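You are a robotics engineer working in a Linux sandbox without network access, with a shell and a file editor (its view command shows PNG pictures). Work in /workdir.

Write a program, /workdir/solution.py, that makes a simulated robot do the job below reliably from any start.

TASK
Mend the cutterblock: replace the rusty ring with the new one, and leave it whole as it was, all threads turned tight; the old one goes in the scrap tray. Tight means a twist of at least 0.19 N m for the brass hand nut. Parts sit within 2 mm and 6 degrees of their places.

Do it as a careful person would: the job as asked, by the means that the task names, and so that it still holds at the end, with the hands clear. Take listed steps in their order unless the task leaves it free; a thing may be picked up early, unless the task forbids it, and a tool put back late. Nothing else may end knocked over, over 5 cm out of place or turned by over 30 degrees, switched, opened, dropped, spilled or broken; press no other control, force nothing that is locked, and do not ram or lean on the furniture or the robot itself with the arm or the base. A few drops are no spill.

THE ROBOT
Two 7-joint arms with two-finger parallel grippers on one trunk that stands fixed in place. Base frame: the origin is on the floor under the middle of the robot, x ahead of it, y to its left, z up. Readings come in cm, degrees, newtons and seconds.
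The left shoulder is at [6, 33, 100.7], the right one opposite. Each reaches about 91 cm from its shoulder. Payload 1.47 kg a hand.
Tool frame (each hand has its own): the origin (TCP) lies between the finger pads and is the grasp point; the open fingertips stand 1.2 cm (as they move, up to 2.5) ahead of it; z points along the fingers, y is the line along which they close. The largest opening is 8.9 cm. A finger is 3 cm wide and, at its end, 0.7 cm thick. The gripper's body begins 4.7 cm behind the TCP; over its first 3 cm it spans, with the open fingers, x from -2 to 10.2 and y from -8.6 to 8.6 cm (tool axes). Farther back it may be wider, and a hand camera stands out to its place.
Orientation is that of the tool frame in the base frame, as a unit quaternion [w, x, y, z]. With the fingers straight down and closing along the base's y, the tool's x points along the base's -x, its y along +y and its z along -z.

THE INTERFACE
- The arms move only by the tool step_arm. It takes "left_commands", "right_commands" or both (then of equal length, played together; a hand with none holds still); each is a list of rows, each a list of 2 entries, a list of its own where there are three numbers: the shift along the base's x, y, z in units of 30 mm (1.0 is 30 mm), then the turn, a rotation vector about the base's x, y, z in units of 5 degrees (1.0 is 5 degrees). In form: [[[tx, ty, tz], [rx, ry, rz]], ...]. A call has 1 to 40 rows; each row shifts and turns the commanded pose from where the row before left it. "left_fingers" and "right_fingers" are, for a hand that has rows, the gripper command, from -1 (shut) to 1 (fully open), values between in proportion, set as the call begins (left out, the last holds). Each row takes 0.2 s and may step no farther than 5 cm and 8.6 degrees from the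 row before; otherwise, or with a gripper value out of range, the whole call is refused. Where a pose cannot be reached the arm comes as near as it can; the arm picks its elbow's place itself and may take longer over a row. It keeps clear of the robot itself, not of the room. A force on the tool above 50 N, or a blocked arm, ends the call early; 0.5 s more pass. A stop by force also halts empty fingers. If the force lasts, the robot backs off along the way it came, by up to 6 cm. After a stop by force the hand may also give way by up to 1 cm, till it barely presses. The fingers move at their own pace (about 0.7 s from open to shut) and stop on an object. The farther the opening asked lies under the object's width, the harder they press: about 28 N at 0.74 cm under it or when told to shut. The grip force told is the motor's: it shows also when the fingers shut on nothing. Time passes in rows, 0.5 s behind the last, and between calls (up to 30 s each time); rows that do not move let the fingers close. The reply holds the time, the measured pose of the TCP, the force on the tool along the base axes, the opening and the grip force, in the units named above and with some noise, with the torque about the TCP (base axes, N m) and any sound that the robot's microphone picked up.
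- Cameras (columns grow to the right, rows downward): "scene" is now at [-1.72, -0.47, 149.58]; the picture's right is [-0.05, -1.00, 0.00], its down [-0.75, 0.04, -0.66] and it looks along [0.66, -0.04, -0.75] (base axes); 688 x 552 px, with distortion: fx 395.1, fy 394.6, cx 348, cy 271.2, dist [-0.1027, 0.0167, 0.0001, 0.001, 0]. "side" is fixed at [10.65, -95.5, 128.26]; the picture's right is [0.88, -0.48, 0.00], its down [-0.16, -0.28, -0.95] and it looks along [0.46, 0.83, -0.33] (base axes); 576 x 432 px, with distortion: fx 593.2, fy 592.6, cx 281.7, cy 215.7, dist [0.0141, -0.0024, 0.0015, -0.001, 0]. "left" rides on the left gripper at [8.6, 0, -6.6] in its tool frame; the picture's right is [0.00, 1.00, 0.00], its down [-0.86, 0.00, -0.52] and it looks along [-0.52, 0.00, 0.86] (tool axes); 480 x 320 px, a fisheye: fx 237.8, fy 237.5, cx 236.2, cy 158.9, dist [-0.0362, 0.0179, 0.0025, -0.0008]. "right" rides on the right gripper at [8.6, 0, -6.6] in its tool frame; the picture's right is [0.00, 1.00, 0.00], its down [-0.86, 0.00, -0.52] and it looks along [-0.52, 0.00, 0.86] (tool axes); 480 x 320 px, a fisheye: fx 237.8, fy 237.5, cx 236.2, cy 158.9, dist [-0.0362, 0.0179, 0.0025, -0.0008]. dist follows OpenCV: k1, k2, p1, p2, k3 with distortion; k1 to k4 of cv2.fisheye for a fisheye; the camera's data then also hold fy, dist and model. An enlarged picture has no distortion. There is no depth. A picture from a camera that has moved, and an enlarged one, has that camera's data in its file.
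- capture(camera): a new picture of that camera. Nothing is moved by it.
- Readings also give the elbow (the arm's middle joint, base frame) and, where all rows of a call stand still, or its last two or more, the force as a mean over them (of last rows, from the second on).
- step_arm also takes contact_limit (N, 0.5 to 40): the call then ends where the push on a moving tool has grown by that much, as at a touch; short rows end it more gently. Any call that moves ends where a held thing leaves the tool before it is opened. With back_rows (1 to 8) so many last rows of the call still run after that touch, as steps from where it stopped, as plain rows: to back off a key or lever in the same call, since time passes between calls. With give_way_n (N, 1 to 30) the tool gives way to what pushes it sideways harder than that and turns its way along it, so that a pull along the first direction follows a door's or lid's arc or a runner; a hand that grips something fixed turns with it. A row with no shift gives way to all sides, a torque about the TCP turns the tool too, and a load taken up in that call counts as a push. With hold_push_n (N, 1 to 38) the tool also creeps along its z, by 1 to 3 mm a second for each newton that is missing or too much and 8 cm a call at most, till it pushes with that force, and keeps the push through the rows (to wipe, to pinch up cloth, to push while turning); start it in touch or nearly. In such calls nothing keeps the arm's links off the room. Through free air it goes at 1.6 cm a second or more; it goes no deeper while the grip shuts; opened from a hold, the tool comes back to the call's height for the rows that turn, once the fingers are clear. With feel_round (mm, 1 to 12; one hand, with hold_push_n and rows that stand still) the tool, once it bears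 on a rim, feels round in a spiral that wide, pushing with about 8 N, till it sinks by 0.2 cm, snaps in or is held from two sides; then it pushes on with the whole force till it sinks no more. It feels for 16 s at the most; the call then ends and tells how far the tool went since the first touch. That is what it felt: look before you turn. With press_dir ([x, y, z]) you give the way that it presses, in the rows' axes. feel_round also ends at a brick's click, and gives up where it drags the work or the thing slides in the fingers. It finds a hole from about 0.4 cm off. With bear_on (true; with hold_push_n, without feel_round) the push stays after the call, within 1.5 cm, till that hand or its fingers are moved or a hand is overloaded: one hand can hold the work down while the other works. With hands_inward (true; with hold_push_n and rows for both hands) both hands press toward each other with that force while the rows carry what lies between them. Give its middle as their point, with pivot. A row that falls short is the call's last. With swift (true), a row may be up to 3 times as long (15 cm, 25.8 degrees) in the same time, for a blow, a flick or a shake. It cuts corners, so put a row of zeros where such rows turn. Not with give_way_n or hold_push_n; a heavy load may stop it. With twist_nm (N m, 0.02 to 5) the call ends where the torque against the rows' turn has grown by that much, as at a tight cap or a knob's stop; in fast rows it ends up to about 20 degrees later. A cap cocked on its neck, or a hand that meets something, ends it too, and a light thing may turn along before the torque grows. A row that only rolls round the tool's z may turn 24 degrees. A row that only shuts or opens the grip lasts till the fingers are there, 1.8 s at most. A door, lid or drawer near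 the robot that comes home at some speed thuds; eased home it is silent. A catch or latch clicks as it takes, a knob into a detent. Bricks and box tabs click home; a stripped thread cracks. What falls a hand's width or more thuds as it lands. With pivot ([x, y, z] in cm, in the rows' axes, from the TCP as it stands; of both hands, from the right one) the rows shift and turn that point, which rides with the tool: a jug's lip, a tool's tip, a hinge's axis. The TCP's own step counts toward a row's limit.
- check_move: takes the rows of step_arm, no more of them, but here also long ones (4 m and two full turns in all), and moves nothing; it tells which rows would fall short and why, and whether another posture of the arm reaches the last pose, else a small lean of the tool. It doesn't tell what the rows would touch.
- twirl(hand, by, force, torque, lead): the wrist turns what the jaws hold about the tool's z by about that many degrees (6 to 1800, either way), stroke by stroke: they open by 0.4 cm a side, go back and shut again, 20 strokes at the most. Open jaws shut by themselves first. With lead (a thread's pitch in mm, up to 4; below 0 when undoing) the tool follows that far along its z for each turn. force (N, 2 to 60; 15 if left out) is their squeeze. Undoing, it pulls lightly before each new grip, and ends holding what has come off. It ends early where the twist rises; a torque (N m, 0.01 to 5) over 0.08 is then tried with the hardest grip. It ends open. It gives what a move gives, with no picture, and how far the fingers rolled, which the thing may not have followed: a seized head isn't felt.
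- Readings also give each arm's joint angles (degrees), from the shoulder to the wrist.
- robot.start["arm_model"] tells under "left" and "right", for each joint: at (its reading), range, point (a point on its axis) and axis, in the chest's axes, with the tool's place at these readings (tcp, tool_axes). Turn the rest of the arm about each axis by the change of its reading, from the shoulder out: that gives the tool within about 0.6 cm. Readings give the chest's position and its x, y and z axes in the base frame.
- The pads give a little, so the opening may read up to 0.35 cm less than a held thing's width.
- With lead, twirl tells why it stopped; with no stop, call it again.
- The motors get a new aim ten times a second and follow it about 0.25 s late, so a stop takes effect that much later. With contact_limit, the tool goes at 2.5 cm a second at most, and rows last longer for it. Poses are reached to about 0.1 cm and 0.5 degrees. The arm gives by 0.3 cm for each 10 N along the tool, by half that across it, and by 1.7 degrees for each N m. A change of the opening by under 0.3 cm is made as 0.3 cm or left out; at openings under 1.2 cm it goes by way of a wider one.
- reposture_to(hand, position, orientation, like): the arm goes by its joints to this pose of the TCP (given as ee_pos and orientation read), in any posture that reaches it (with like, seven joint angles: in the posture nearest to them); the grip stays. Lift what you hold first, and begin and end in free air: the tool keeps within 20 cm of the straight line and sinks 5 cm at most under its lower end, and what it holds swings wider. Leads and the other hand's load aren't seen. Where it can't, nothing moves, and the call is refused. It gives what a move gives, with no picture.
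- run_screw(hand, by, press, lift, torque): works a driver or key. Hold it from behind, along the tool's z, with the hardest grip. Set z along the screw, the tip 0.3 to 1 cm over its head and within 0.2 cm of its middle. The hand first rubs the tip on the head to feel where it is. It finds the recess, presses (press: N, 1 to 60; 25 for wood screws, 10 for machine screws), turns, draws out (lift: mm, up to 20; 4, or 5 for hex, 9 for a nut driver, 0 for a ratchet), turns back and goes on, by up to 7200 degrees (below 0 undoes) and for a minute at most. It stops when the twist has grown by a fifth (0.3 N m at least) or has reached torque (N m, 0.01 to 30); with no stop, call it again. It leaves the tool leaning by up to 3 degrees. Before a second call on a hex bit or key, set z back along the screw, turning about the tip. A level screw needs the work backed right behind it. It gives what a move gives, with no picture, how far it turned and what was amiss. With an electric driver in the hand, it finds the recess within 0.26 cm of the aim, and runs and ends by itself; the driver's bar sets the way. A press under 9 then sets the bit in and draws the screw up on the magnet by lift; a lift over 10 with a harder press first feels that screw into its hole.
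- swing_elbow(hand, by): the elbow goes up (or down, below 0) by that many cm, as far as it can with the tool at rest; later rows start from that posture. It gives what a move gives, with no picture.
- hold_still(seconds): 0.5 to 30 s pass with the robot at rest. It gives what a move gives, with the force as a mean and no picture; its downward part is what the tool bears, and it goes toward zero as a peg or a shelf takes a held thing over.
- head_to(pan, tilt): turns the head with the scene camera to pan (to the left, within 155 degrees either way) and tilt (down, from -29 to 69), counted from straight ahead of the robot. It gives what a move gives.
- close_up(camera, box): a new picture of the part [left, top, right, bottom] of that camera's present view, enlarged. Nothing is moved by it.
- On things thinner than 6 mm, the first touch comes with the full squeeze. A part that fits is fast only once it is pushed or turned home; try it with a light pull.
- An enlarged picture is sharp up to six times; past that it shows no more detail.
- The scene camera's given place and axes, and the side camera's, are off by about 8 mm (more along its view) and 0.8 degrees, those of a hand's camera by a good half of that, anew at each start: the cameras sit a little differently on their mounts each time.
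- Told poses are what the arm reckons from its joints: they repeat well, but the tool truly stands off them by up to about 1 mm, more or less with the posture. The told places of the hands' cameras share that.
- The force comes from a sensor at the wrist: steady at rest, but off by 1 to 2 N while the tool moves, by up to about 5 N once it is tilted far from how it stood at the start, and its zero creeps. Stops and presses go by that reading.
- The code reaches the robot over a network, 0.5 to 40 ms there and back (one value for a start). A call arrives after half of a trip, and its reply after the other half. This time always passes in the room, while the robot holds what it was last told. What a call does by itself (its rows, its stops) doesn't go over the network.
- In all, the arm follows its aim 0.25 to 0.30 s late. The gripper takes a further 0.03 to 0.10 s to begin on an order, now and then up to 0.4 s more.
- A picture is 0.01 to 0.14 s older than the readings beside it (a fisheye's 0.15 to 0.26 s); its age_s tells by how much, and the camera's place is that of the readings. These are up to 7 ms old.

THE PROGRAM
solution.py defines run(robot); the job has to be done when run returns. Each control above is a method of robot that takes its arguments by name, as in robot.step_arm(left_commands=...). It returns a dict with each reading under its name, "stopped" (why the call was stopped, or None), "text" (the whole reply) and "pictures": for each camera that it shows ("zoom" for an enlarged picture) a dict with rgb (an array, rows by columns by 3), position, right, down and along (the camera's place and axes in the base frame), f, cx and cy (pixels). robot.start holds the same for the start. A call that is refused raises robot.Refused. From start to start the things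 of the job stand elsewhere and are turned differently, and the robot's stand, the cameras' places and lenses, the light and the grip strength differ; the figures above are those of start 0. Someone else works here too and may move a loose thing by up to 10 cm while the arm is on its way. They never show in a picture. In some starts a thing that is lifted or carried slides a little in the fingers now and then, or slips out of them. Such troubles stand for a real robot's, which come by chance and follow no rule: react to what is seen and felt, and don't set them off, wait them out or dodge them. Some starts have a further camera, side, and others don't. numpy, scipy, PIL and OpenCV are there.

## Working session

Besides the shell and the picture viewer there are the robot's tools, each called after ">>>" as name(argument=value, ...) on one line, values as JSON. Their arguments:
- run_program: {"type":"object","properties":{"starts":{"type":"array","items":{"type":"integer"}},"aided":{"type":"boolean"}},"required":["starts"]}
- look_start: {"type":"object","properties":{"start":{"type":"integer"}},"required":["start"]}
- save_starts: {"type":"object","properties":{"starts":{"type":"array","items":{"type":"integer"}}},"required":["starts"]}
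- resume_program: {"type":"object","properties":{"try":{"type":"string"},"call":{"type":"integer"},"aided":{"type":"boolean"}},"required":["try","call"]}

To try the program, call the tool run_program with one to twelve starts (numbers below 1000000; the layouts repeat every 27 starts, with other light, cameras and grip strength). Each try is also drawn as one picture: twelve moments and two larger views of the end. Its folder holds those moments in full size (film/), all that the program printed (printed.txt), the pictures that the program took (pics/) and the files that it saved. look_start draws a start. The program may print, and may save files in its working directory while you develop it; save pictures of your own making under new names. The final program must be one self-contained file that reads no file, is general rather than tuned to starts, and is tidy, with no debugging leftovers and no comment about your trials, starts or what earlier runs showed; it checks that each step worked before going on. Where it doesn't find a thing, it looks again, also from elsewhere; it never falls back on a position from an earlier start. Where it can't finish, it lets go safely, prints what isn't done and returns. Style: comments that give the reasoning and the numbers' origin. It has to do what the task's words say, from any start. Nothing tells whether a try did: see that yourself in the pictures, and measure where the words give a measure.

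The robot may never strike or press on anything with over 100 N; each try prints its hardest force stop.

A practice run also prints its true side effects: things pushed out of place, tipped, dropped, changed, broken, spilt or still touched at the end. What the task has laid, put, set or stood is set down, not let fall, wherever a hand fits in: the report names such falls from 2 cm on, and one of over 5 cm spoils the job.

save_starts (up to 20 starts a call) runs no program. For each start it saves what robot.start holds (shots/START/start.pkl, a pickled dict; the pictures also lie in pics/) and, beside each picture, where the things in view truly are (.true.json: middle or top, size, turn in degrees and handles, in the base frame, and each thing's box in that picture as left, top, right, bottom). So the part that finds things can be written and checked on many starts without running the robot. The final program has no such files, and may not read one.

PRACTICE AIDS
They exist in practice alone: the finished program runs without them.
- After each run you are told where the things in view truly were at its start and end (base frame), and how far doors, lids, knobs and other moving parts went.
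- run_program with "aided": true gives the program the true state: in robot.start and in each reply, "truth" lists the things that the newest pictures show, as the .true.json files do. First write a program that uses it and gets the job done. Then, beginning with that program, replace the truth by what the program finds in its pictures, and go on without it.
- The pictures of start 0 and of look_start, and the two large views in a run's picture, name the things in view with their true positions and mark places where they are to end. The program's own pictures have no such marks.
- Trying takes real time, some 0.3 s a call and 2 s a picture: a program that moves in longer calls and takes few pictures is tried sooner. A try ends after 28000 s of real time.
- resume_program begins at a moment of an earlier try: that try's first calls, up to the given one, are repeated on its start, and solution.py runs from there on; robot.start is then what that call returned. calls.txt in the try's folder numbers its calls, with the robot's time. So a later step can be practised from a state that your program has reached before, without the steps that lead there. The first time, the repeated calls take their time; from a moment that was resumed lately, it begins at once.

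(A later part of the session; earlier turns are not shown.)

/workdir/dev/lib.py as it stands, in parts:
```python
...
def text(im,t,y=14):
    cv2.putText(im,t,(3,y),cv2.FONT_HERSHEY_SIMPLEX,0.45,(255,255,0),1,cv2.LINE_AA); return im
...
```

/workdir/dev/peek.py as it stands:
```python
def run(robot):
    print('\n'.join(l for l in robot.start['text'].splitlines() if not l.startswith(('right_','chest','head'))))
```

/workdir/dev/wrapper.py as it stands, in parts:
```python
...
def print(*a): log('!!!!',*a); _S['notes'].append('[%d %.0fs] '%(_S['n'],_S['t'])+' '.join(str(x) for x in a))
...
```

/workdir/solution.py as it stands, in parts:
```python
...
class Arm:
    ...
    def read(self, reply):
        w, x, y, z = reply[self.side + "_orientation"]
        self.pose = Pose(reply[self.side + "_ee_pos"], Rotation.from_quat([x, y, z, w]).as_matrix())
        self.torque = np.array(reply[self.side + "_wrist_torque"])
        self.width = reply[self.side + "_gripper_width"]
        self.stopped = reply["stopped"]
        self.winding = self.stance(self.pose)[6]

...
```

>>> resume_program(try="064_start1076", call=235)

```text
start 1076: the program ran to its end; ended at 360 s after 0 calls; force stops 0; side effects: sh ring5 is still touched; picture: runs/065_start1076/film.png
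truly, at the start (base frame, cm): ring middle [69.5, 22.0, 77.1], turned -70.0 degrees; ring middle [69.5, 22.0, 78.5], turned -50.0 degrees; ring middle [69.5, 22.0, 79.9], turned -30.0 degrees; ring middle [69.5, 22.0, 81.3], turned -10.0 degrees; ring middle [56.0, 8.5, 74.9], turned 3.0 degrees; ring middle [69.5, 22.0, 84.1], turned 30.0 degrees; top collar middle [69.5, 22.0, 85.2], turned 50.0 degrees; guide bearing middle [69.5, 22.0, 86.5], turned -90.0 degrees; brass hand nut middle [69.5, 22.0, 88.1], turned -90.0 degrees; rusty ring middle [69.5, 22.0, 82.7], turned 10.0 degrees; scrap tray top [70.5, 2.1, 74.4], turned -134.0 degrees; scrap tray middle [70.5, 2.1, 75.2], turned -134.0 degrees
truly, at the end (base frame, cm): ring middle [69.5, 22.0, 77.1], turned -71.0 degrees; ring middle [69.5, 22.0, 78.5], turned -51.0 degrees; ring middle [69.5, 22.0, 79.9], turned -31.0 degrees; ring middle [69.5, 22.0, 81.3], turned -11.0 degrees; ring middle [69.5, 22.0, 82.7], turned 10.0 degrees; ring middle [69.5, 22.0, 84.5], turned 34.0 degrees; top collar middle [56.5, 51.7, 74.6], turned 84.0 degrees; guide bearing middle [66.4, 46.2, 74.7], turned -62.0 degrees; brass hand nut middle [59.5, 37.3, 74.8], turned 72.0 degrees; rusty ring middle [70.5, 2.2, 75.3], turned -6.0 degrees; scrap tray top [70.5, 2.1, 74.4], turned -134.0 degrees; setting stand middle [69.5, 22.0, 81.2], turned -90.0 degrees; scrap tray middle [70.5, 2.1, 75.2], turned -134.0 degrees; leaflet middle [97.7, 3.4, 87.3], turned -88.0 degrees; grooved post middle [58.5, -50.5, 82.3], turned -90.0 degrees; grooved post middle [58.5, -55.5, 82.3], turned 0.0 degrees
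time_s: 359.6
left_ee_pos: [69.48, 21.79, 86.22]
left_orientation: [-0.003, 0.939, 0.344, -0.002]
left_ft_force: [0.5, -0.7, -1.5]
left_wrist_torque: [0.06, 0.05, -0.02]
left_gripper_width: 5.77
left_grasp_force: 27.1
left_joint angles: [15.9, 40.7, -8.3, 76.6, 5.8, 63.6, 47.1]
left_elbow: [28.41, 27.4, 119.49]
left joints allow a turn about the tool's z of: [240.0, -140.0]
stopped in row 19 (left hand): the force on the tool changed by as much as was asked; the commanded pose now lies on the row's line, as far along as the tool got
```

>>> resume_program(try="064_start1076", call=236)

```text
start 1076: the program ran to its end; ended at 361 s after 0 calls; force stops 0; side effects: sh ring5 is still touched; picture: runs/066_start1076/film.png
truly, at the start (base frame, cm): ring middle [69.5, 22.0, 77.1], turned -70.0 degrees; ring middle [69.5, 22.0, 78.5], turned -50.0 degrees; ring middle [69.5, 22.0, 79.9], turned -30.0 degrees; ring middle [69.5, 22.0, 81.3], turned -10.0 degrees; ring middle [56.0, 8.5, 74.9], turned 3.0 degrees; ring middle [69.5, 22.0, 84.1], turned 30.0 degrees; top collar middle [69.5, 22.0, 85.2], turned 50.0 degrees; guide bearing middle [69.5, 22.0, 86.5], turned -90.0 degrees; brass hand nut middle [69.5, 22.0, 88.1], turned -90.0 degrees; rusty ring middle [69.5, 22.0, 82.7], turned 10.0 degrees; scrap tray top [70.5, 2.1, 74.4], turned -134.0 degrees; scrap tray middle [70.5, 2.1, 75.2], turned -134.0 degrees
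truly, at the end (base frame, cm): ring middle [69.5, 22.0, 77.1], turned -69.0 degrees; ring middle [69.5, 22.0, 78.5], turned -49.0 degrees; ring middle [69.5, 22.0, 79.9], turned -28.0 degrees; ring middle [69.5, 22.0, 81.3], turned -7.0 degrees; ring middle [69.5, 22.0, 82.7], turned 14.0 degrees; ring middle [69.5, 22.0, 84.5], turned 38.0 degrees; top collar middle [56.5, 51.7, 74.6], turned 84.0 degrees; guide bearing middle [66.4, 46.2, 74.7], turned -62.0 degrees; brass hand nut middle [59.5, 37.3, 74.8], turned 72.0 degrees; rusty ring middle [70.5, 2.2, 75.3], turned -6.0 degrees; scrap tray top [70.5, 2.1, 74.4], turned -134.0 degrees; setting stand middle [69.5, 22.0, 81.2], turned -90.0 degrees; scrap tray middle [70.5, 2.1, 75.2], turned -134.0 degrees; leaflet middle [97.7, 3.4, 87.3], turned -88.0 degrees; grooved post middle [58.5, -50.5, 82.3], turned -90.0 degrees; grooved post middle [58.5, -55.5, 82.3], turned 0.0 degrees
time_s: 361.2
left_ee_pos: [69.47, 21.8, 86.25]
left_orientation: [-0.001, 0.926, 0.379, -0.001]
left_ft_force: [0.5, -0.3, -1.3]
left_wrist_torque: [0.06, 0.02, -0.02]
left_gripper_width: 5.77
left_grasp_force: 27.1
left_joint angles: [16.3, 40.6, -9.1, 76.8, 6.5, 63.4, 51.0]
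left_elbow: [28.31, 27.3, 119.59]
left joints allow a turn about the tool's z of: [250.0, -140.0]
stopped in row 4 (left hand): the torque grew by the amount asked; the commanded pose is now the measured one
```

>>> resume_program(try="064_start1076", call=237)

```text
start 1076: the program ran to its end; ended at 364 s after 0 calls; force stops 0; side effects: sh ring5 is still touched; picture: runs/067_start1076/film.png
truly, at the start (base frame, cm): ring middle [69.5, 22.0, 77.1], turned -70.0 degrees; ring middle [69.5, 22.0, 78.5], turned -50.0 degrees; ring middle [69.5, 22.0, 79.9], turned -30.0 degrees; ring middle [69.5, 22.0, 81.3], turned -10.0 degrees; ring middle [56.0, 8.5, 74.9], turned 3.0 degrees; ring middle [69.5, 22.0, 84.1], turned 30.0 degrees; top collar middle [69.5, 22.0, 85.2], turned 50.0 degrees; guide bearing middle [69.5, 22.0, 86.5], turned -90.0 degrees; brass hand nut middle [69.5, 22.0, 88.1], turned -90.0 degrees; rusty ring middle [69.5, 22.0, 82.7], turned 10.0 degrees; scrap tray top [70.5, 2.1, 74.4], turned -134.0 degrees; scrap tray middle [70.5, 2.1, 75.2], turned -134.0 degrees
truly, at the end (base frame, cm): ring middle [69.5, 22.0, 77.1], turned -71.0 degrees; ring middle [69.5, 22.0, 78.5], turned -51.0 degrees; ring middle [69.5, 22.0, 79.9], turned -32.0 degrees; ring middle [69.5, 22.0, 81.3], turned -13.0 degrees; ring middle [69.5, 22.0, 82.7], turned 6.0 degrees; ring middle [69.5, 22.0, 84.1], turned 26.0 degrees; top collar middle [56.5, 51.7, 74.6], turned 84.0 degrees; guide bearing middle [66.4, 46.2, 74.7], turned -62.0 degrees; brass hand nut middle [59.5, 37.3, 74.8], turned 72.0 degrees; rusty ring middle [70.5, 2.2, 75.3], turned -6.0 degrees; scrap tray top [70.5, 2.1, 74.4], turned -134.0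 degrees; setting stand middle [69.5, 22.0, 81.2], turned -90.0 degrees; scrap tray middle [70.5, 2.1, 75.2], turned -134.0 degrees; leaflet middle [97.7, 3.4, 87.3], turned -88.0 degrees; grooved post middle [58.5, -50.5, 82.3], turned -90.0 degrees; grooved post middle [58.5, -55.5, 82.3], turned 0.0 degrees
time_s: 364.1
left_ee_pos: [69.44, 21.77, 85.86]
left_orientation: [-0.002, 0.96, 0.28, -0.001]
left_ft_force: [0.5, -0.2, -0.9]
left_wrist_torque: [0.0, 0.04, 0.01]
left_gripper_width: 5.77
left_grasp_force: 27.1
left_joint angles: [14.9, 40.6, -6.8, 77.2, 4.9, 62.7, 39.9]
left_elbow: [28.41, 27.7, 119.49]
left joints allow a turn about the tool's z of: [240.0, -150.0]
stopped in row 9 (left hand): the torque grew by the amount asked; the commanded pose is now the measured one
```

>>> resume_program(try="064_start1076", call=238)

```text
start 1076: the program ran to its end; ended at 366 s after 0 calls; force stops 0; side effects: sh ring5 is still touched; picture: runs/068_start1076/film.png
truly, at the start (base frame, cm): ring middle [69.5, 22.0, 77.1], turned -70.0 degrees; ring middle [69.5, 22.0, 78.5], turned -50.0 degrees; ring middle [69.5, 22.0, 79.9], turned -30.0 degrees; ring middle [69.5, 22.0, 81.3], turned -10.0 degrees; ring middle [56.0, 8.5, 74.9], turned 3.0 degrees; ring middle [69.5, 22.0, 84.1], turned 30.0 degrees; top collar middle [69.5, 22.0, 85.2], turned 50.0 degrees; guide bearing middle [69.5, 22.0, 86.5], turned -90.0 degrees; brass hand nut middle [69.5, 22.0, 88.1], turned -90.0 degrees; rusty ring middle [69.5, 22.0, 82.7], turned 10.0 degrees; scrap tray top [70.5, 2.1, 74.4], turned -134.0 degrees; scrap tray middle [70.5, 2.1, 75.2], turned -134.0 degrees
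truly, at the end (base frame, cm): ring middle [69.5, 22.0, 77.1], turned -70.0 degrees; ring middle [69.5, 22.0, 78.5], turned -50.0 degrees; ring middle [69.5, 22.0, 79.9], turned -29.0 degrees; ring middle [69.5, 22.0, 81.3], turned -9.0 degrees; ring middle [69.5, 22.0, 82.7], turned 12.0 degrees; ring middle [69.6, 22.0, 84.1], turned 33.0 degrees; top collar middle [56.5, 51.7, 74.6], turned 84.0 degrees; guide bearing middle [66.4, 46.2, 74.7], turned -62.0 degrees; brass hand nut middle [59.5, 37.3, 74.8], turned 72.0 degrees; rusty ring middle [70.5, 2.2, 75.3], turned -6.0 degrees; scrap tray top [70.5, 2.1, 74.4], turned -134.0 degrees; setting stand middle [69.5, 22.0, 81.2], turned -90.0 degrees; scrap tray middle [70.5, 2.1, 75.2], turned -134.0 degrees; leaflet middle [97.7, 3.4, 87.3], turned -88.0 degrees; grooved post middle [58.5, -50.5, 82.3], turned -90.0 degrees; grooved post middle [58.5, -55.5, 82.3], turned 0.0 degrees
time_s: 366.0
left_ee_pos: [69.48, 21.8, 85.86]
left_orientation: [-0.002, 0.942, 0.335, 0.0]
left_ft_force: [1.0, -0.8, -0.9]
left_wrist_torque: [0.07, 0.03, -0.04]
left_gripper_width: 5.77
left_grasp_force: 27.1
left_joint angles: [15.7, 40.7, -8.1, 77.1, 5.8, 62.7, 46.1]
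left_elbow: [28.41, 27.5, 119.49]
left joints allow a turn about the tool's z of: [240.0, -140.0]
stopped in row 5 (left hand): the torque grew by the amount asked; the commanded pose is now the measured one
```

>>> resume_program(try="064_start1076", call=239)

```text
start 1076: the program ran to its end; ended at 369 s after 0 calls; force stops 0; side effects: sh ring5 is still touched; picture: runs/069_start1076/film.png
truly, at the start (base frame, cm): ring middle [69.5, 22.0, 77.1], turned -70.0 degrees; ring middle [69.5, 22.0, 78.5], turned -50.0 degrees; ring middle [69.5, 22.0, 79.9], turned -30.0 degrees; ring middle [69.5, 22.0, 81.3], turned -10.0 degrees; ring middle [56.0, 8.5, 74.9], turned 3.0 degrees; ring middle [69.5, 22.0, 84.1], turned 30.0 degrees; top collar middle [69.5, 22.0, 85.2], turned 50.0 degrees; guide bearing middle [69.5, 22.0, 86.5], turned -90.0 degrees; brass hand nut middle [69.5, 22.0, 88.1], turned -90.0 degrees; rusty ring middle [69.5, 22.0, 82.7], turned 10.0 degrees; scrap tray top [70.5, 2.1, 74.4], turned -134.0 degrees; scrap tray middle [70.5, 2.1, 75.2], turned -134.0 degrees
truly, at the end (base frame, cm): ring middle [69.5, 22.0, 77.1], turned -70.0 degrees; ring middle [69.5, 22.0, 78.5], turned -50.0 degrees; ring middle [69.5, 22.0, 79.9], turned -29.0 degrees; ring middle [69.5, 22.0, 81.3], turned -9.0 degrees; ring middle [69.5, 22.0, 82.7], turned 12.0 degrees; ring middle [69.5, 22.0, 90.1], turned 33.0 degrees; top collar middle [56.5, 51.7, 74.6], turned 84.0 degrees; guide bearing middle [66.4, 46.2, 74.7], turned -62.0 degrees; brass hand nut middle [59.5, 37.3, 74.8], turned 72.0 degrees; rusty ring middle [70.5, 2.2, 75.3], turned -6.0 degrees; scrap tray top [70.5, 2.1, 74.4], turned -134.0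 degrees; setting stand middle [69.5, 22.0, 81.2], turned -90.0 degrees; scrap tray middle [70.5, 2.1, 75.2], turned -134.0 degrees; leaflet middle [97.7, 3.4, 87.3], turned -88.0 degrees; grooved post middle [58.5, -50.5, 82.3], turned -90.0 degrees; grooved post middle [58.5, -55.5, 82.3], turned 0.0 degrees
time_s: 369.0
left_ee_pos: [69.48, 21.85, 91.83]
left_orientation: [-0.002, 0.942, 0.336, -0.002]
left_ft_force: [0.3, -0.3, -2.4]
left_wrist_torque: [0.04, 0.04, 0.0]
left_gripper_width: 5.77
left_grasp_force: 27.1
left_joint angles: [15.5, 38.0, -8.3, 71.7, 5.2, 70.9, 46.5]
left_elbow: [27.51, 27.8, 120.59]
left joints allow a turn about the tool's z of: [240.0, -140.0]
```

```bash
cd /workdir && cp dev/final_c.py solution.py && md5sum solution.py
```

```text
bcefe67c9f6500345bd844fa2e0d3c4b  solution.py
```

```bash
cd /workdir && cp dev/peek.py solution.py && cut -c1-100 runs/064_start1079/calls.txt | sed -n 165,290p | tr '\n' ';'; grep -n "fingers met something" -B32 -A14 dev/final_c.py
```

```text
165 255.5 s capture;166 257.0 s check_move;167 261.2 s step_arm;168 262.3 s hold_still;169 262.3 s close_up;170 263.7 s check_move;171 264.6 s step_arm;172 267.0 s step_arm;173 268.6 s step_arm;174 272.4 s step_arm;175 272.5 s check_move;176 276.6 s step_arm;177 277.6 s hold_still;178 277.7 s capture;179 278.8 s hold_still;180 278.9 s close_up;181 282.4 s step_arm;182 285.1 s step_arm;183 286.1 s step_arm;184 287.9 s step_arm;185 288.9 s hold_still;186 288.9 s close_up;187 291.9 s check_move;188 295.4 s step_arm;189 296.4 s hold_still;190 296.4 s close_up;191 302.9 s step_arm;192 304.0 s hold_still;193 304.0 s capture;194 305.2 s hold_still;195 305.2 s close_up;196 307.9 s check_move;197 311.9 s step_arm;198 312.9 s hold_still;199 313.0 s close_up;200 315.4 s check_move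;201 316.3 s step_arm;202 318.7 s step_arm;203 319.7 s step_arm;204 321.1 s step_arm;205 321.3 s check_move;206 323.1 s step_arm;207 324.1 s hold_still;208 324.1 s close_up;209 326.9 s check_move;210 327.8 s step_arm;211 330.2 s step_arm;212 331.9 s step_arm;213 333.9 s step_arm;214 335.0 s hold_still;215 335.0 s close_up;216 335.9 s check_move;217 339.1 s step_arm;218 340.1 s hold_still;219 340.2 s capture;220 341.3 s hold_still;221 341.3 s close_up;222 345.5 s step_arm;223 348.2 s step_arm;224 349.2 s step_arm;225 350.2 s step_arm;226 350.3 s check_move;227 352.2 s step_arm;228 353.3 s hold_still;229 353.3 s close_up;230 355.8 s check_move;231 356.8 s step_arm;232 359.2 s step_arm;233 360.7 s step_arm;234 361.9 s step_arm;235 365.5 s step_arm;236 366.6 s hold_still;237 366.6 s close_up;238 369.2 s step_arm;239 370.3 s hold_still;240 370.3 s close_up;241 372.7 s step_arm;242 374.9 s step_arm;243 377.4 s step_arm;244 383.6 s step_arm;245 384.6 s step_arm;246 385.7 s step_arm;247 386.7 s hold_still;248 386.8 s close_up;249 387.7 s check_move;250 392.2 s step_arm;251 393.2 s hold_still;252 393.3 s close_up;253 395.8 s check_move;254 396.8 s step_arm;255 399.2 s step_arm;256 400.7 s step_arm;257 401.9 s step_arm;258 403.8 s step_arm;259 405.0 s step_arm;260 405.8 s step_arm;261 409.0 s step_arm;262 410.1 s hold_still;263 410.1 s capture;264 411.4 s hold_still;265 411.4 s close_up;266 413.6 s check_move;267 416.8 s step_arm;268 417.8 s hold_still;269 417.9 s close_up;270 420.2 s check_move;271 421.1 s step_arm;272 423.5 s step_arm;273 425.1 s step_arm;274 426.3 s step_arm;275 433.7 s step_arm;276 434.8 s hold_still;277 434.8 s close_up;278 437.0 s step_arm;279 438.1 s hold_still;280 438.1 s close_up;281 440.6 s step_arm;282 442.8 s step_arm;283 445.2 s step_arm;284 450.0 s step_arm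;285 451.0 s step_arm;286 452.1 s step_arm;287 453.2 s hold_still;288 453.2 s close_up;289 454.6 s check_move;290 458.2 s step_arm;1533-            self.arm.grip(2 * part.shape.radius + FINGER_ROOM)
1534-            raise Trouble("the jaws didn't close on the " + part.name)
1535-
1536-    def take_up(self, part, pose):
1537-        """Notes that the jaws have the part, which was at that pose; they centre it between them."""
1538-        self.grip = self.arm.pose.inverse() @ pose
1539-        self.grip.p[1] = 0
1540-        self.held, part.pose = part, None
1541-
1542-    def release(self):
1543-        part, self.held = self.held, None
1544-        part.pose = self.arm.pose @ self.grip
1545-        part.last_seen = part.pose.p
1546-        self.arm.grip(2 * part.shape.radius + FINGER_ROOM)
1547-        self.go(self.plan.clear_above(self.arm.pose, self.hand(), 3.5))
1548-
1549-    def reach_round(self, part, lean=0, either_face=False):
1550-        """Brings the open jaws round a part, after a last look from just over it."""
1551-        opening = 2 * part.shape.radius + FINGER_ROOM
1552-        for _ in range(5):
1553-            if part.pose is None:
1554-                self.find(part)
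1555-            tool, hover = self.plan.grasp(part, lean, either_face)
1556-            self.travel(hover, opening)
1557-            if not self.inspect(part):
1558-                if not (self.on_spindle(part.pose.p) and self.find_stand(part)):
1559-                    part.pose = None
1560-                continue
1561-            tool, hover = self.plan.grasp(part, lean, either_face)
1562-            if apart(hover.p, self.arm.pose.p) < 1.5 and hover.angle_to(self.arm.pose) < 25:
1563-                self.go(hover)
1564-                if self.feel(tool, step=0.4, limit=6):
1565:                    raise Trouble("the fingers met something at the " + part.name)
1566-                return
1567-        raise Trouble("the " + part.name + " doesn't stay in sight")
1568-
1569-    def pick(self, part, lean=0, either_face=False):
1570-        if part.pose is None:
1571-            self.find(part)
1572-        if part.shape is NUT and self.on_spindle(part.pose.p) and part.pose.tilt < 8:
1573-            self.unscrew(part)
1574-        else:
1575-            self.reach_round(part, lean, either_face)
1576-            self.clasp(part)
1577-            self.take_up(part, part.pose)
1578-        self.lift_clear()
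1579-
```

>>> resume_program(try="063_start1064", call=257)

```text
start 1064: the program ran to its end; ended at 416 s after 0 calls; force stops 0; side effects: sh collar is still touched; picture: runs/070_start1064/film.png
truly, at the start (base frame, cm): ring middle [69.5, 12.0, 77.1], turned -70.0 degrees; ring middle [69.5, 12.0, 78.5], turned -50.0 degrees; ring middle [69.5, 12.0, 79.9], turned -30.0 degrees; ring middle [69.5, 12.0, 81.3], turned -10.0 degrees; ring middle [69.0, 0.0, 74.9], turned 84.0 degrees; ring middle [69.5, 12.0, 84.1], turned 30.0 degrees; top collar middle [69.5, 12.0, 85.2], turned 50.0 degrees; guide bearing middle [69.5, 12.0, 86.5], turned -90.0 degrees; brass hand nut middle [69.5, 12.0, 88.1], turned -90.0 degrees; rusty ring middle [69.5, 12.0, 82.7], turned 10.0 degrees; scrap tray top [69.7, -18.2, 74.4], turned -82.0 degrees; scrap tray middle [69.7, -18.2, 75.2], turned -82.0 degrees
truly, at the end (base frame, cm): ring middle [69.5, 12.0, 77.1], turned -70.0 degrees; ring middle [69.5, 12.0, 78.5], turned -50.0 degrees; ring middle [69.5, 12.0, 79.9], turned -30.0 degrees; ring middle [69.5, 12.0, 81.3], turned -10.0 degrees; ring middle [69.5, 12.0, 82.7], turned 10.0 degrees; ring middle [69.5, 12.0, 84.1], turned 30.0 degrees; top collar middle [69.5, 12.0, 85.6], turned 67.0 degrees; guide bearing middle [56.6, -1.1, 74.7], turned -109.0 degrees; brass hand nut middle [61.7, 28.5, 74.8], turned 78.0 degrees; rusty ring middle [69.6, -18.2, 75.3], turned -13.0 degrees; scrap tray top [69.7, -18.2, 74.4], turned -82.0 degrees; setting stand middle [69.5, 12.0, 81.2], turned -90.0 degrees; leaflet middle [91.0, -3.9, 87.3], turned -97.0 degrees; scrap tray middle [69.7, -18.2, 75.2], turned -82.0 degrees; grooved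 post middle [58.5, -60.5, 82.3], turned -90.0 degrees
time_s: 416.2
left_ee_pos: [69.32, 12.04, 87.49]
left_orientation: [0.01, 0.939, -0.344, 0.014]
left_ft_force: [-0.3, 0.4, 0.8]
left_wrist_torque: [0.0, -0.03, 0.0]
left_gripper_width: 4.95
left_grasp_force: 27.1
left_joint angles: [10.3, 43.9, 11.9, 69.9, -7.7, 65.4, -18.3]
left_elbow: [29.39, 27.61, 118.21]
left joints allow a turn about the tool's z of: [170.0, -210.0]
stopped in row 4 (left hand): the force on the tool changed by as much as was asked; the commanded pose now lies on the row's line, as far along as the tool got
```

>>> resume_program(try="063_start1064", call=261)

```text
start 1064: the program ran to its end; ended at 443 s after 0 calls; force stops 0; side effects: sh collar is still touched; picture: runs/071_start1064/film.png
truly, at the start (base frame, cm): ring middle [69.5, 12.0, 77.1], turned -70.0 degrees; ring middle [69.5, 12.0, 78.5], turned -50.0 degrees; ring middle [69.5, 12.0, 79.9], turned -30.0 degrees; ring middle [69.5, 12.0, 81.3], turned -10.0 degrees; ring middle [69.0, 0.0, 74.9], turned 84.0 degrees; ring middle [69.5, 12.0, 84.1], turned 30.0 degrees; top collar middle [69.5, 12.0, 85.2], turned 50.0 degrees; guide bearing middle [69.5, 12.0, 86.5], turned -90.0 degrees; brass hand nut middle [69.5, 12.0, 88.1], turned -90.0 degrees; rusty ring middle [69.5, 12.0, 82.7], turned 10.0 degrees; scrap tray top [69.7, -18.2, 74.4], turned -82.0 degrees; scrap tray middle [69.7, -18.2, 75.2], turned -82.0 degrees
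truly, at the end (base frame, cm): ring middle [69.5, 12.0, 77.1], turned -70.0 degrees; ring middle [69.5, 12.0, 78.5], turned -50.0 degrees; ring middle [69.5, 12.0, 79.9], turned -30.0 degrees; ring middle [69.5, 12.0, 81.3], turned -10.0 degrees; ring middle [69.5, 12.0, 82.7], turned 10.0 degrees; ring middle [69.5, 12.0, 84.1], turned 30.0 degrees; top collar middle [69.5, 12.0, 85.5], turned -132.0 degrees; guide bearing middle [56.6, -1.1, 74.7], turned -109.0 degrees; brass hand nut middle [61.7, 28.5, 74.8], turned 78.0 degrees; rusty ring middle [69.6, -18.2, 75.3], turned -13.0 degrees; scrap tray top [69.7, -18.2, 74.4], turned -82.0 degrees; setting stand middle [69.5, 12.0, 81.2], turned -90.0 degrees; leaflet middle [91.0, -3.9, 87.3], turned -97.0 degrees; scrap tray middle [69.7, -18.2, 75.2], turned -82.0 degrees; grooved post middle [58.5, -60.5, 82.3], turned -90.0 degrees
time_s: 442.9
left_ee_pos: [69.39, 11.99, 87.36]
left_orientation: [0.012, 0.489, 0.872, -0.008]
left_ft_force: [0.1, -0.3, 2.2]
left_wrist_torque: [-0.09, -0.03, 0.04]
left_gripper_width: 4.95
left_grasp_force: 27.1
left_joint angles: [28.8, 45.3, -17.2, 68.6, 14.4, 67.0, 132.4]
left_elbow: [28.09, 22.61, 117.81]
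left joints allow a turn about the tool's z of: [330.0, -50.0]
```

>>> resume_program(try="063_start1064", call=263)

```text
start 1064: the program ran to its end; ended at 447 s after 0 calls; force stops 0; side effects: sh collar is still touched; picture: runs/072_start1064/film.png
truly, at the start (base frame, cm): ring middle [69.5, 12.0, 77.1], turned -70.0 degrees; ring middle [69.5, 12.0, 78.5], turned -50.0 degrees; ring middle [69.5, 12.0, 79.9], turned -30.0 degrees; ring middle [69.5, 12.0, 81.3], turned -10.0 degrees; ring middle [69.0, 0.0, 74.9], turned 84.0 degrees; ring middle [69.5, 12.0, 84.1], turned 30.0 degrees; top collar middle [69.5, 12.0, 85.2], turned 50.0 degrees; guide bearing middle [69.5, 12.0, 86.5], turned -90.0 degrees; brass hand nut middle [69.5, 12.0, 88.1], turned -90.0 degrees; rusty ring middle [69.5, 12.0, 82.7], turned 10.0 degrees; scrap tray top [69.7, -18.2, 74.4], turned -82.0 degrees; scrap tray middle [69.7, -18.2, 75.2], turned -82.0 degrees
truly, at the end (base frame, cm): ring middle [69.5, 12.0, 77.1], turned -71.0 degrees; ring middle [69.5, 12.0, 78.5], turned -51.0 degrees; ring middle [69.5, 12.0, 79.9], turned -32.0 degrees; ring middle [69.5, 12.0, 81.3], turned -13.0 degrees; ring middle [69.5, 12.0, 82.7], turned 6.0 degrees; ring middle [69.5, 12.0, 84.1], turned 26.0 degrees; top collar middle [69.5, 12.1, 90.2], turned -138.0 degrees; guide bearing middle [56.6, -1.1, 74.7], turned -109.0 degrees; brass hand nut middle [61.7, 28.5, 74.8], turned 78.0 degrees; rusty ring middle [69.6, -18.2, 75.3], turned -13.0 degrees; scrap tray top [69.7, -18.2, 74.4], turned -82.0 degrees; setting stand middle [69.5, 12.0, 81.2], turned -90.0 degrees; leaflet middle [91.0, -3.9, 87.3], turned -97.0 degrees; scrap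 tray middle [69.7, -18.2, 75.2], turned -82.0 degrees; grooved post middle [58.5, -60.5, 82.3], turned -90.0 degrees
time_s: 447.2
left_ee_pos: [69.4, 12.03, 92.03]
left_orientation: [0.013, 0.535, 0.845, -0.006]
left_ft_force: [0.0, 0.4, -1.4]
left_wrist_torque: [-0.04, -0.02, -0.01]
left_gripper_width: 4.95
left_grasp_force: 27.0
left_joint angles: [27.8, 43.3, -16.5, 64.0, 12.9, 73.1, 127.3]
left_elbow: [27.69, 23.31, 118.61]
left joints allow a turn about the tool's z of: [320.0, -50.0]
```

```bash
cd /workdir && cp dev/final_c.py solution.py && md5sum solution.py
```

```text
bcefe67c9f6500345bd844fa2e0d3c4b  solution.py
```

```bash
cd /workdir && cp dev/peek.py solution.py && python3 - <<'EOF'
import glob
from PIL import Image, ImageDraw
fs = sorted(f for f in glob.glob('/workdir/runs/064_start1079/pics/*.png') if 185 <= int(f.split('/')[-1][:3]) <= 275)
W,H=360,300
S=Image.new('RGB',(5*W,((len(fs)+4)//5)*H),'white')
for k,f in enumerate(fs):
    im=Image.open(f).convert('RGB'); im.thumbnail((W,H)); ImageDraw.Draw(im).text((3,3),f.split('/')[-1],fill=(255,255,0))
    S.paste(im,((k%5)*W,(k//5)*H))
S.save('/workdir/pics/s1079.png')
EOF
```

```text
(no output)
```

>>> resume_program(try="064_start1079", call=199)

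```text
start 1079: the program ran to its end; ended at 313 s after 0 calls; force stops 0; side effects: none; picture: runs/073_start1079/film.png
truly, at the start (base frame, cm): ring middle [74.5, 22.0, 77.1], turned -70.0 degrees; ring middle [74.5, 22.0, 78.5], turned -50.0 degrees; ring middle [74.5, 22.0, 79.9], turned -30.0 degrees; ring middle [74.5, 22.0, 81.3], turned -10.0 degrees; ring middle [70.4, 5.0, 74.9], turned -15.0 degrees; ring middle [74.5, 22.0, 84.1], turned 30.0 degrees; top collar middle [74.5, 22.0, 85.2], turned 50.0 degrees; guide bearing middle [74.5, 22.0, 86.5], turned -90.0 degrees; brass hand nut middle [74.5, 22.0, 88.1], turned -90.0 degrees; rusty ring middle [74.5, 22.0, 82.7], turned 10.0 degrees; scrap tray top [71.0, -11.7, 74.4], turned -103.0 degrees; scrap tray middle [71.0, -11.7, 75.2], turned -103.0 degrees
truly, at the end (base frame, cm): ring middle [74.5, 22.0, 77.1], turned -70.0 degrees; ring middle [74.5, 22.0, 78.5], turned -50.0 degrees; ring middle [74.5, 22.0, 79.9], turned -30.0 degrees; ring middle [74.5, 22.0, 81.3], turned -10.0 degrees; ring middle [73.4, -0.6, 74.9], turned -13.0 degrees; ring middle [61.6, 48.4, 74.9], turned 51.0 degrees; top collar middle [60.6, 31.9, 74.6], turned 63.0 degrees; guide bearing middle [61.0, 10.8, 74.7], turned -110.0 degrees; brass hand nut middle [67.4, 38.9, 74.8], turned 76.0 degrees; rusty ring middle [70.9, -11.5, 75.3], turned -14.0 degrees; scrap tray top [71.0, -11.7, 74.4], turned -103.0 degrees; scrap tray middle [71.0, -11.7, 75.2], turned -103.0 degrees; setting stand middle [74.5, 22.0, 81.2], turned -90.0 degrees; leaflet middle [98.0, 15.2, 87.3], turned -94.0 degrees; grooved post middle [63.5, -50.5, 82.3], turned -90.0 degrees
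3.73 times; it has an f, cx and cy of its own
```

>>> resume_program(try="064_start1079", call=203)

```text
start 1079: the program ran to its end; ended at 320 s after 0 calls; force stops 0; side effects: none; picture: runs/074_start1079/film.png
truly, at the start (base frame, cm): ring middle [74.5, 22.0, 77.1], turned -70.0 degrees; ring middle [74.5, 22.0, 78.5], turned -50.0 degrees; ring middle [74.5, 22.0, 79.9], turned -30.0 degrees; ring middle [74.5, 22.0, 81.3], turned -10.0 degrees; ring middle [70.4, 5.0, 74.9], turned -15.0 degrees; ring middle [74.5, 22.0, 84.1], turned 30.0 degrees; top collar middle [74.5, 22.0, 85.2], turned 50.0 degrees; guide bearing middle [74.5, 22.0, 86.5], turned -90.0 degrees; brass hand nut middle [74.5, 22.0, 88.1], turned -90.0 degrees; rusty ring middle [74.5, 22.0, 82.7], turned 10.0 degrees; scrap tray top [71.0, -11.7, 74.4], turned -103.0 degrees; scrap tray middle [71.0, -11.7, 75.2], turned -103.0 degrees
truly, at the end (base frame, cm): ring middle [74.5, 22.0, 77.1], turned -70.0 degrees; ring middle [74.5, 22.0, 78.5], turned -50.0 degrees; ring middle [74.5, 22.0, 79.9], turned -30.0 degrees; ring middle [74.5, 22.0, 81.3], turned -10.0 degrees; ring middle [73.4, -0.6, 74.9], turned -13.0 degrees; ring middle [61.6, 48.4, 74.9], turned 51.0 degrees; top collar middle [60.6, 31.9, 74.6], turned 63.0 degrees; guide bearing middle [61.0, 10.8, 74.7], turned -110.0 degrees; brass hand nut middle [67.4, 38.9, 74.8], turned 76.0 degrees; rusty ring middle [70.9, -11.6, 75.3], turned -14.0 degrees; scrap tray top [71.0, -11.8, 74.4], turned -103.0 degrees; scrap tray middle [71.0, -11.8, 75.2], turned -103.0 degrees; setting stand middle [74.5, 22.0, 81.2], turned -90.0 degrees; leaflet middle [98.0, 15.2, 87.3],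 turned -94.0 degrees; grooved post middle [63.5, -50.5, 82.3], turned -90.0 degrees
time_s: 319.7
left_ee_pos: [74.1, -0.61, 77.62]
left_orientation: [0.01, 0.99, -0.109, 0.087]
left_ft_force: [-0.7, -0.2, 0.0]
left_mean force: [-0.64, -0.03, 0.13]
left_wrist_torque: [0.02, -0.12, 0.01]
left_gripper_width: 8.4
left_grasp_force: 0.0
left_joint angles: [25.2, 71.6, 5.0, 38.4, -8.1, 60.6, 17.2]
left_elbow: [32.51, 20.08, 105.0]
left joints allow a turn about the tool's z of: [200.0, -170.0]
```

```bash
cd /workdir && cp dev/final_c.py solution.py && md5sum solution.py
```

```text
bcefe67c9f6500345bd844fa2e0d3c4b  solution.py
```

View /workdir/pics/s1079.png

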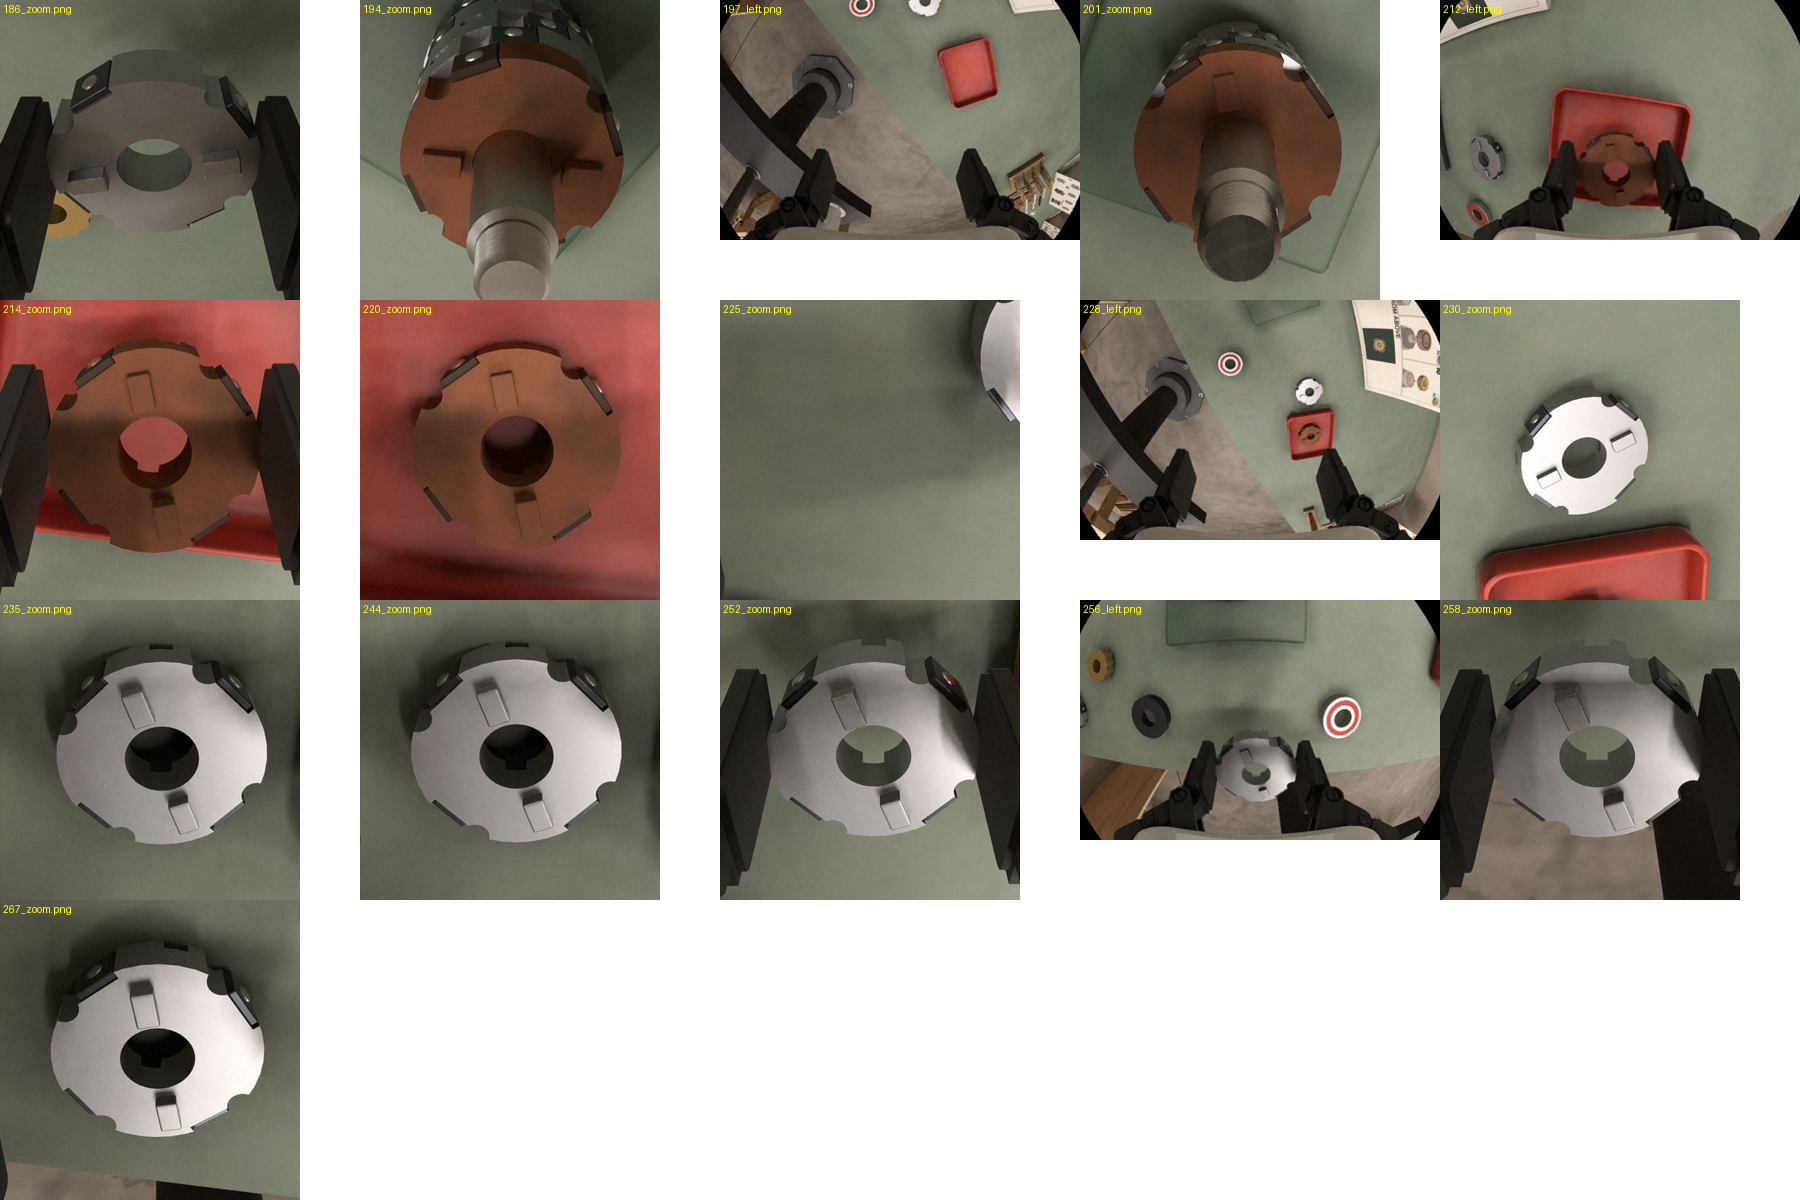

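```bash
cd /workdir && md5sum solution.py && python3 -m pyflakes solution.py 2>/dev/null; python3 -c "import ast;ast.parse(open('solution.py').read());print('parses')"; echo "--- file access / debug:"; grep -nE "open\(|pickle|imwrite|\.save\(|truth|DEBUG|TODO|import " solution.py; echo "--- prints:"; grep -n "print(" solution.py; echo "--- trial words:"; grep -niE "\btrial|\bstart [0-9]|earlier run|\bruns?\b.*show|practice|seed" solution.py; sed -n 1,40p solution.py
```

```text
bcefe67c9f6500345bd844fa2e0d3c4b  solution.py
parses
--- file access / debug:
22:from functools import partial
23:from itertools import islice
25:import cv2
26:import numpy as np
27:from scipy import ndimage
28:from scipy.optimize import least_squares
29:from scipy.spatial.transform import Rotation
--- prints:
1516:                print("Trying again:", trouble)
1527:            print("While backing off,", trouble)
1950:            print("Stopped:", problem)
1951:    print("Not done: " + "; ".join(job.to_do) if job.to_do else "The cutterblock is mended.")
--- trial words:
"""Mends a cutterblock: the rusty ring comes out and the new one goes in.

The block is a stack on an upright spindle: six cutter rings that lock to each
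other by dogs and slots, a collar, a guide bearing and a brass hand nut.
The left arm does all of the work:

1. It finds the stand with the head's camera, then measures the nut from four
   sides and by touch, which also calibrates the hand's camera.
2. It unscrews the nut and lays the parts aside, down to the rusty ring.
3. It lays that ring in the scrap tray.
4. It puts on the new ring and then the other parts in their old order, each
   with its slot over the dogs beneath, and tightens the nut by torque.

Things are found by fitting models of their edges to the pictures. Each is
looked at again just before it is touched, since someone may have moved it, and
each step is checked by sight or by feel. A step that fails is taken up again
from whatever state a fresh look shows.

Lengths are in cm and angles in degrees, in the robot's base frame.
"""

from functools import partial
from itertools import islice

import cv2
import numpy as np
from scipy import ndimage
from scipy.optimize import least_squares
from scipy.spatial.transform import Rotation

OUT, SIDE, UP = np.eye(3)


# ---------------------------------------------------------------- geometry

def unit(v):
    v = np.asarray(v, float)
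    return v / (np.linalg.norm(v, axis=-1, keepdims=True) + 1e-12)
```

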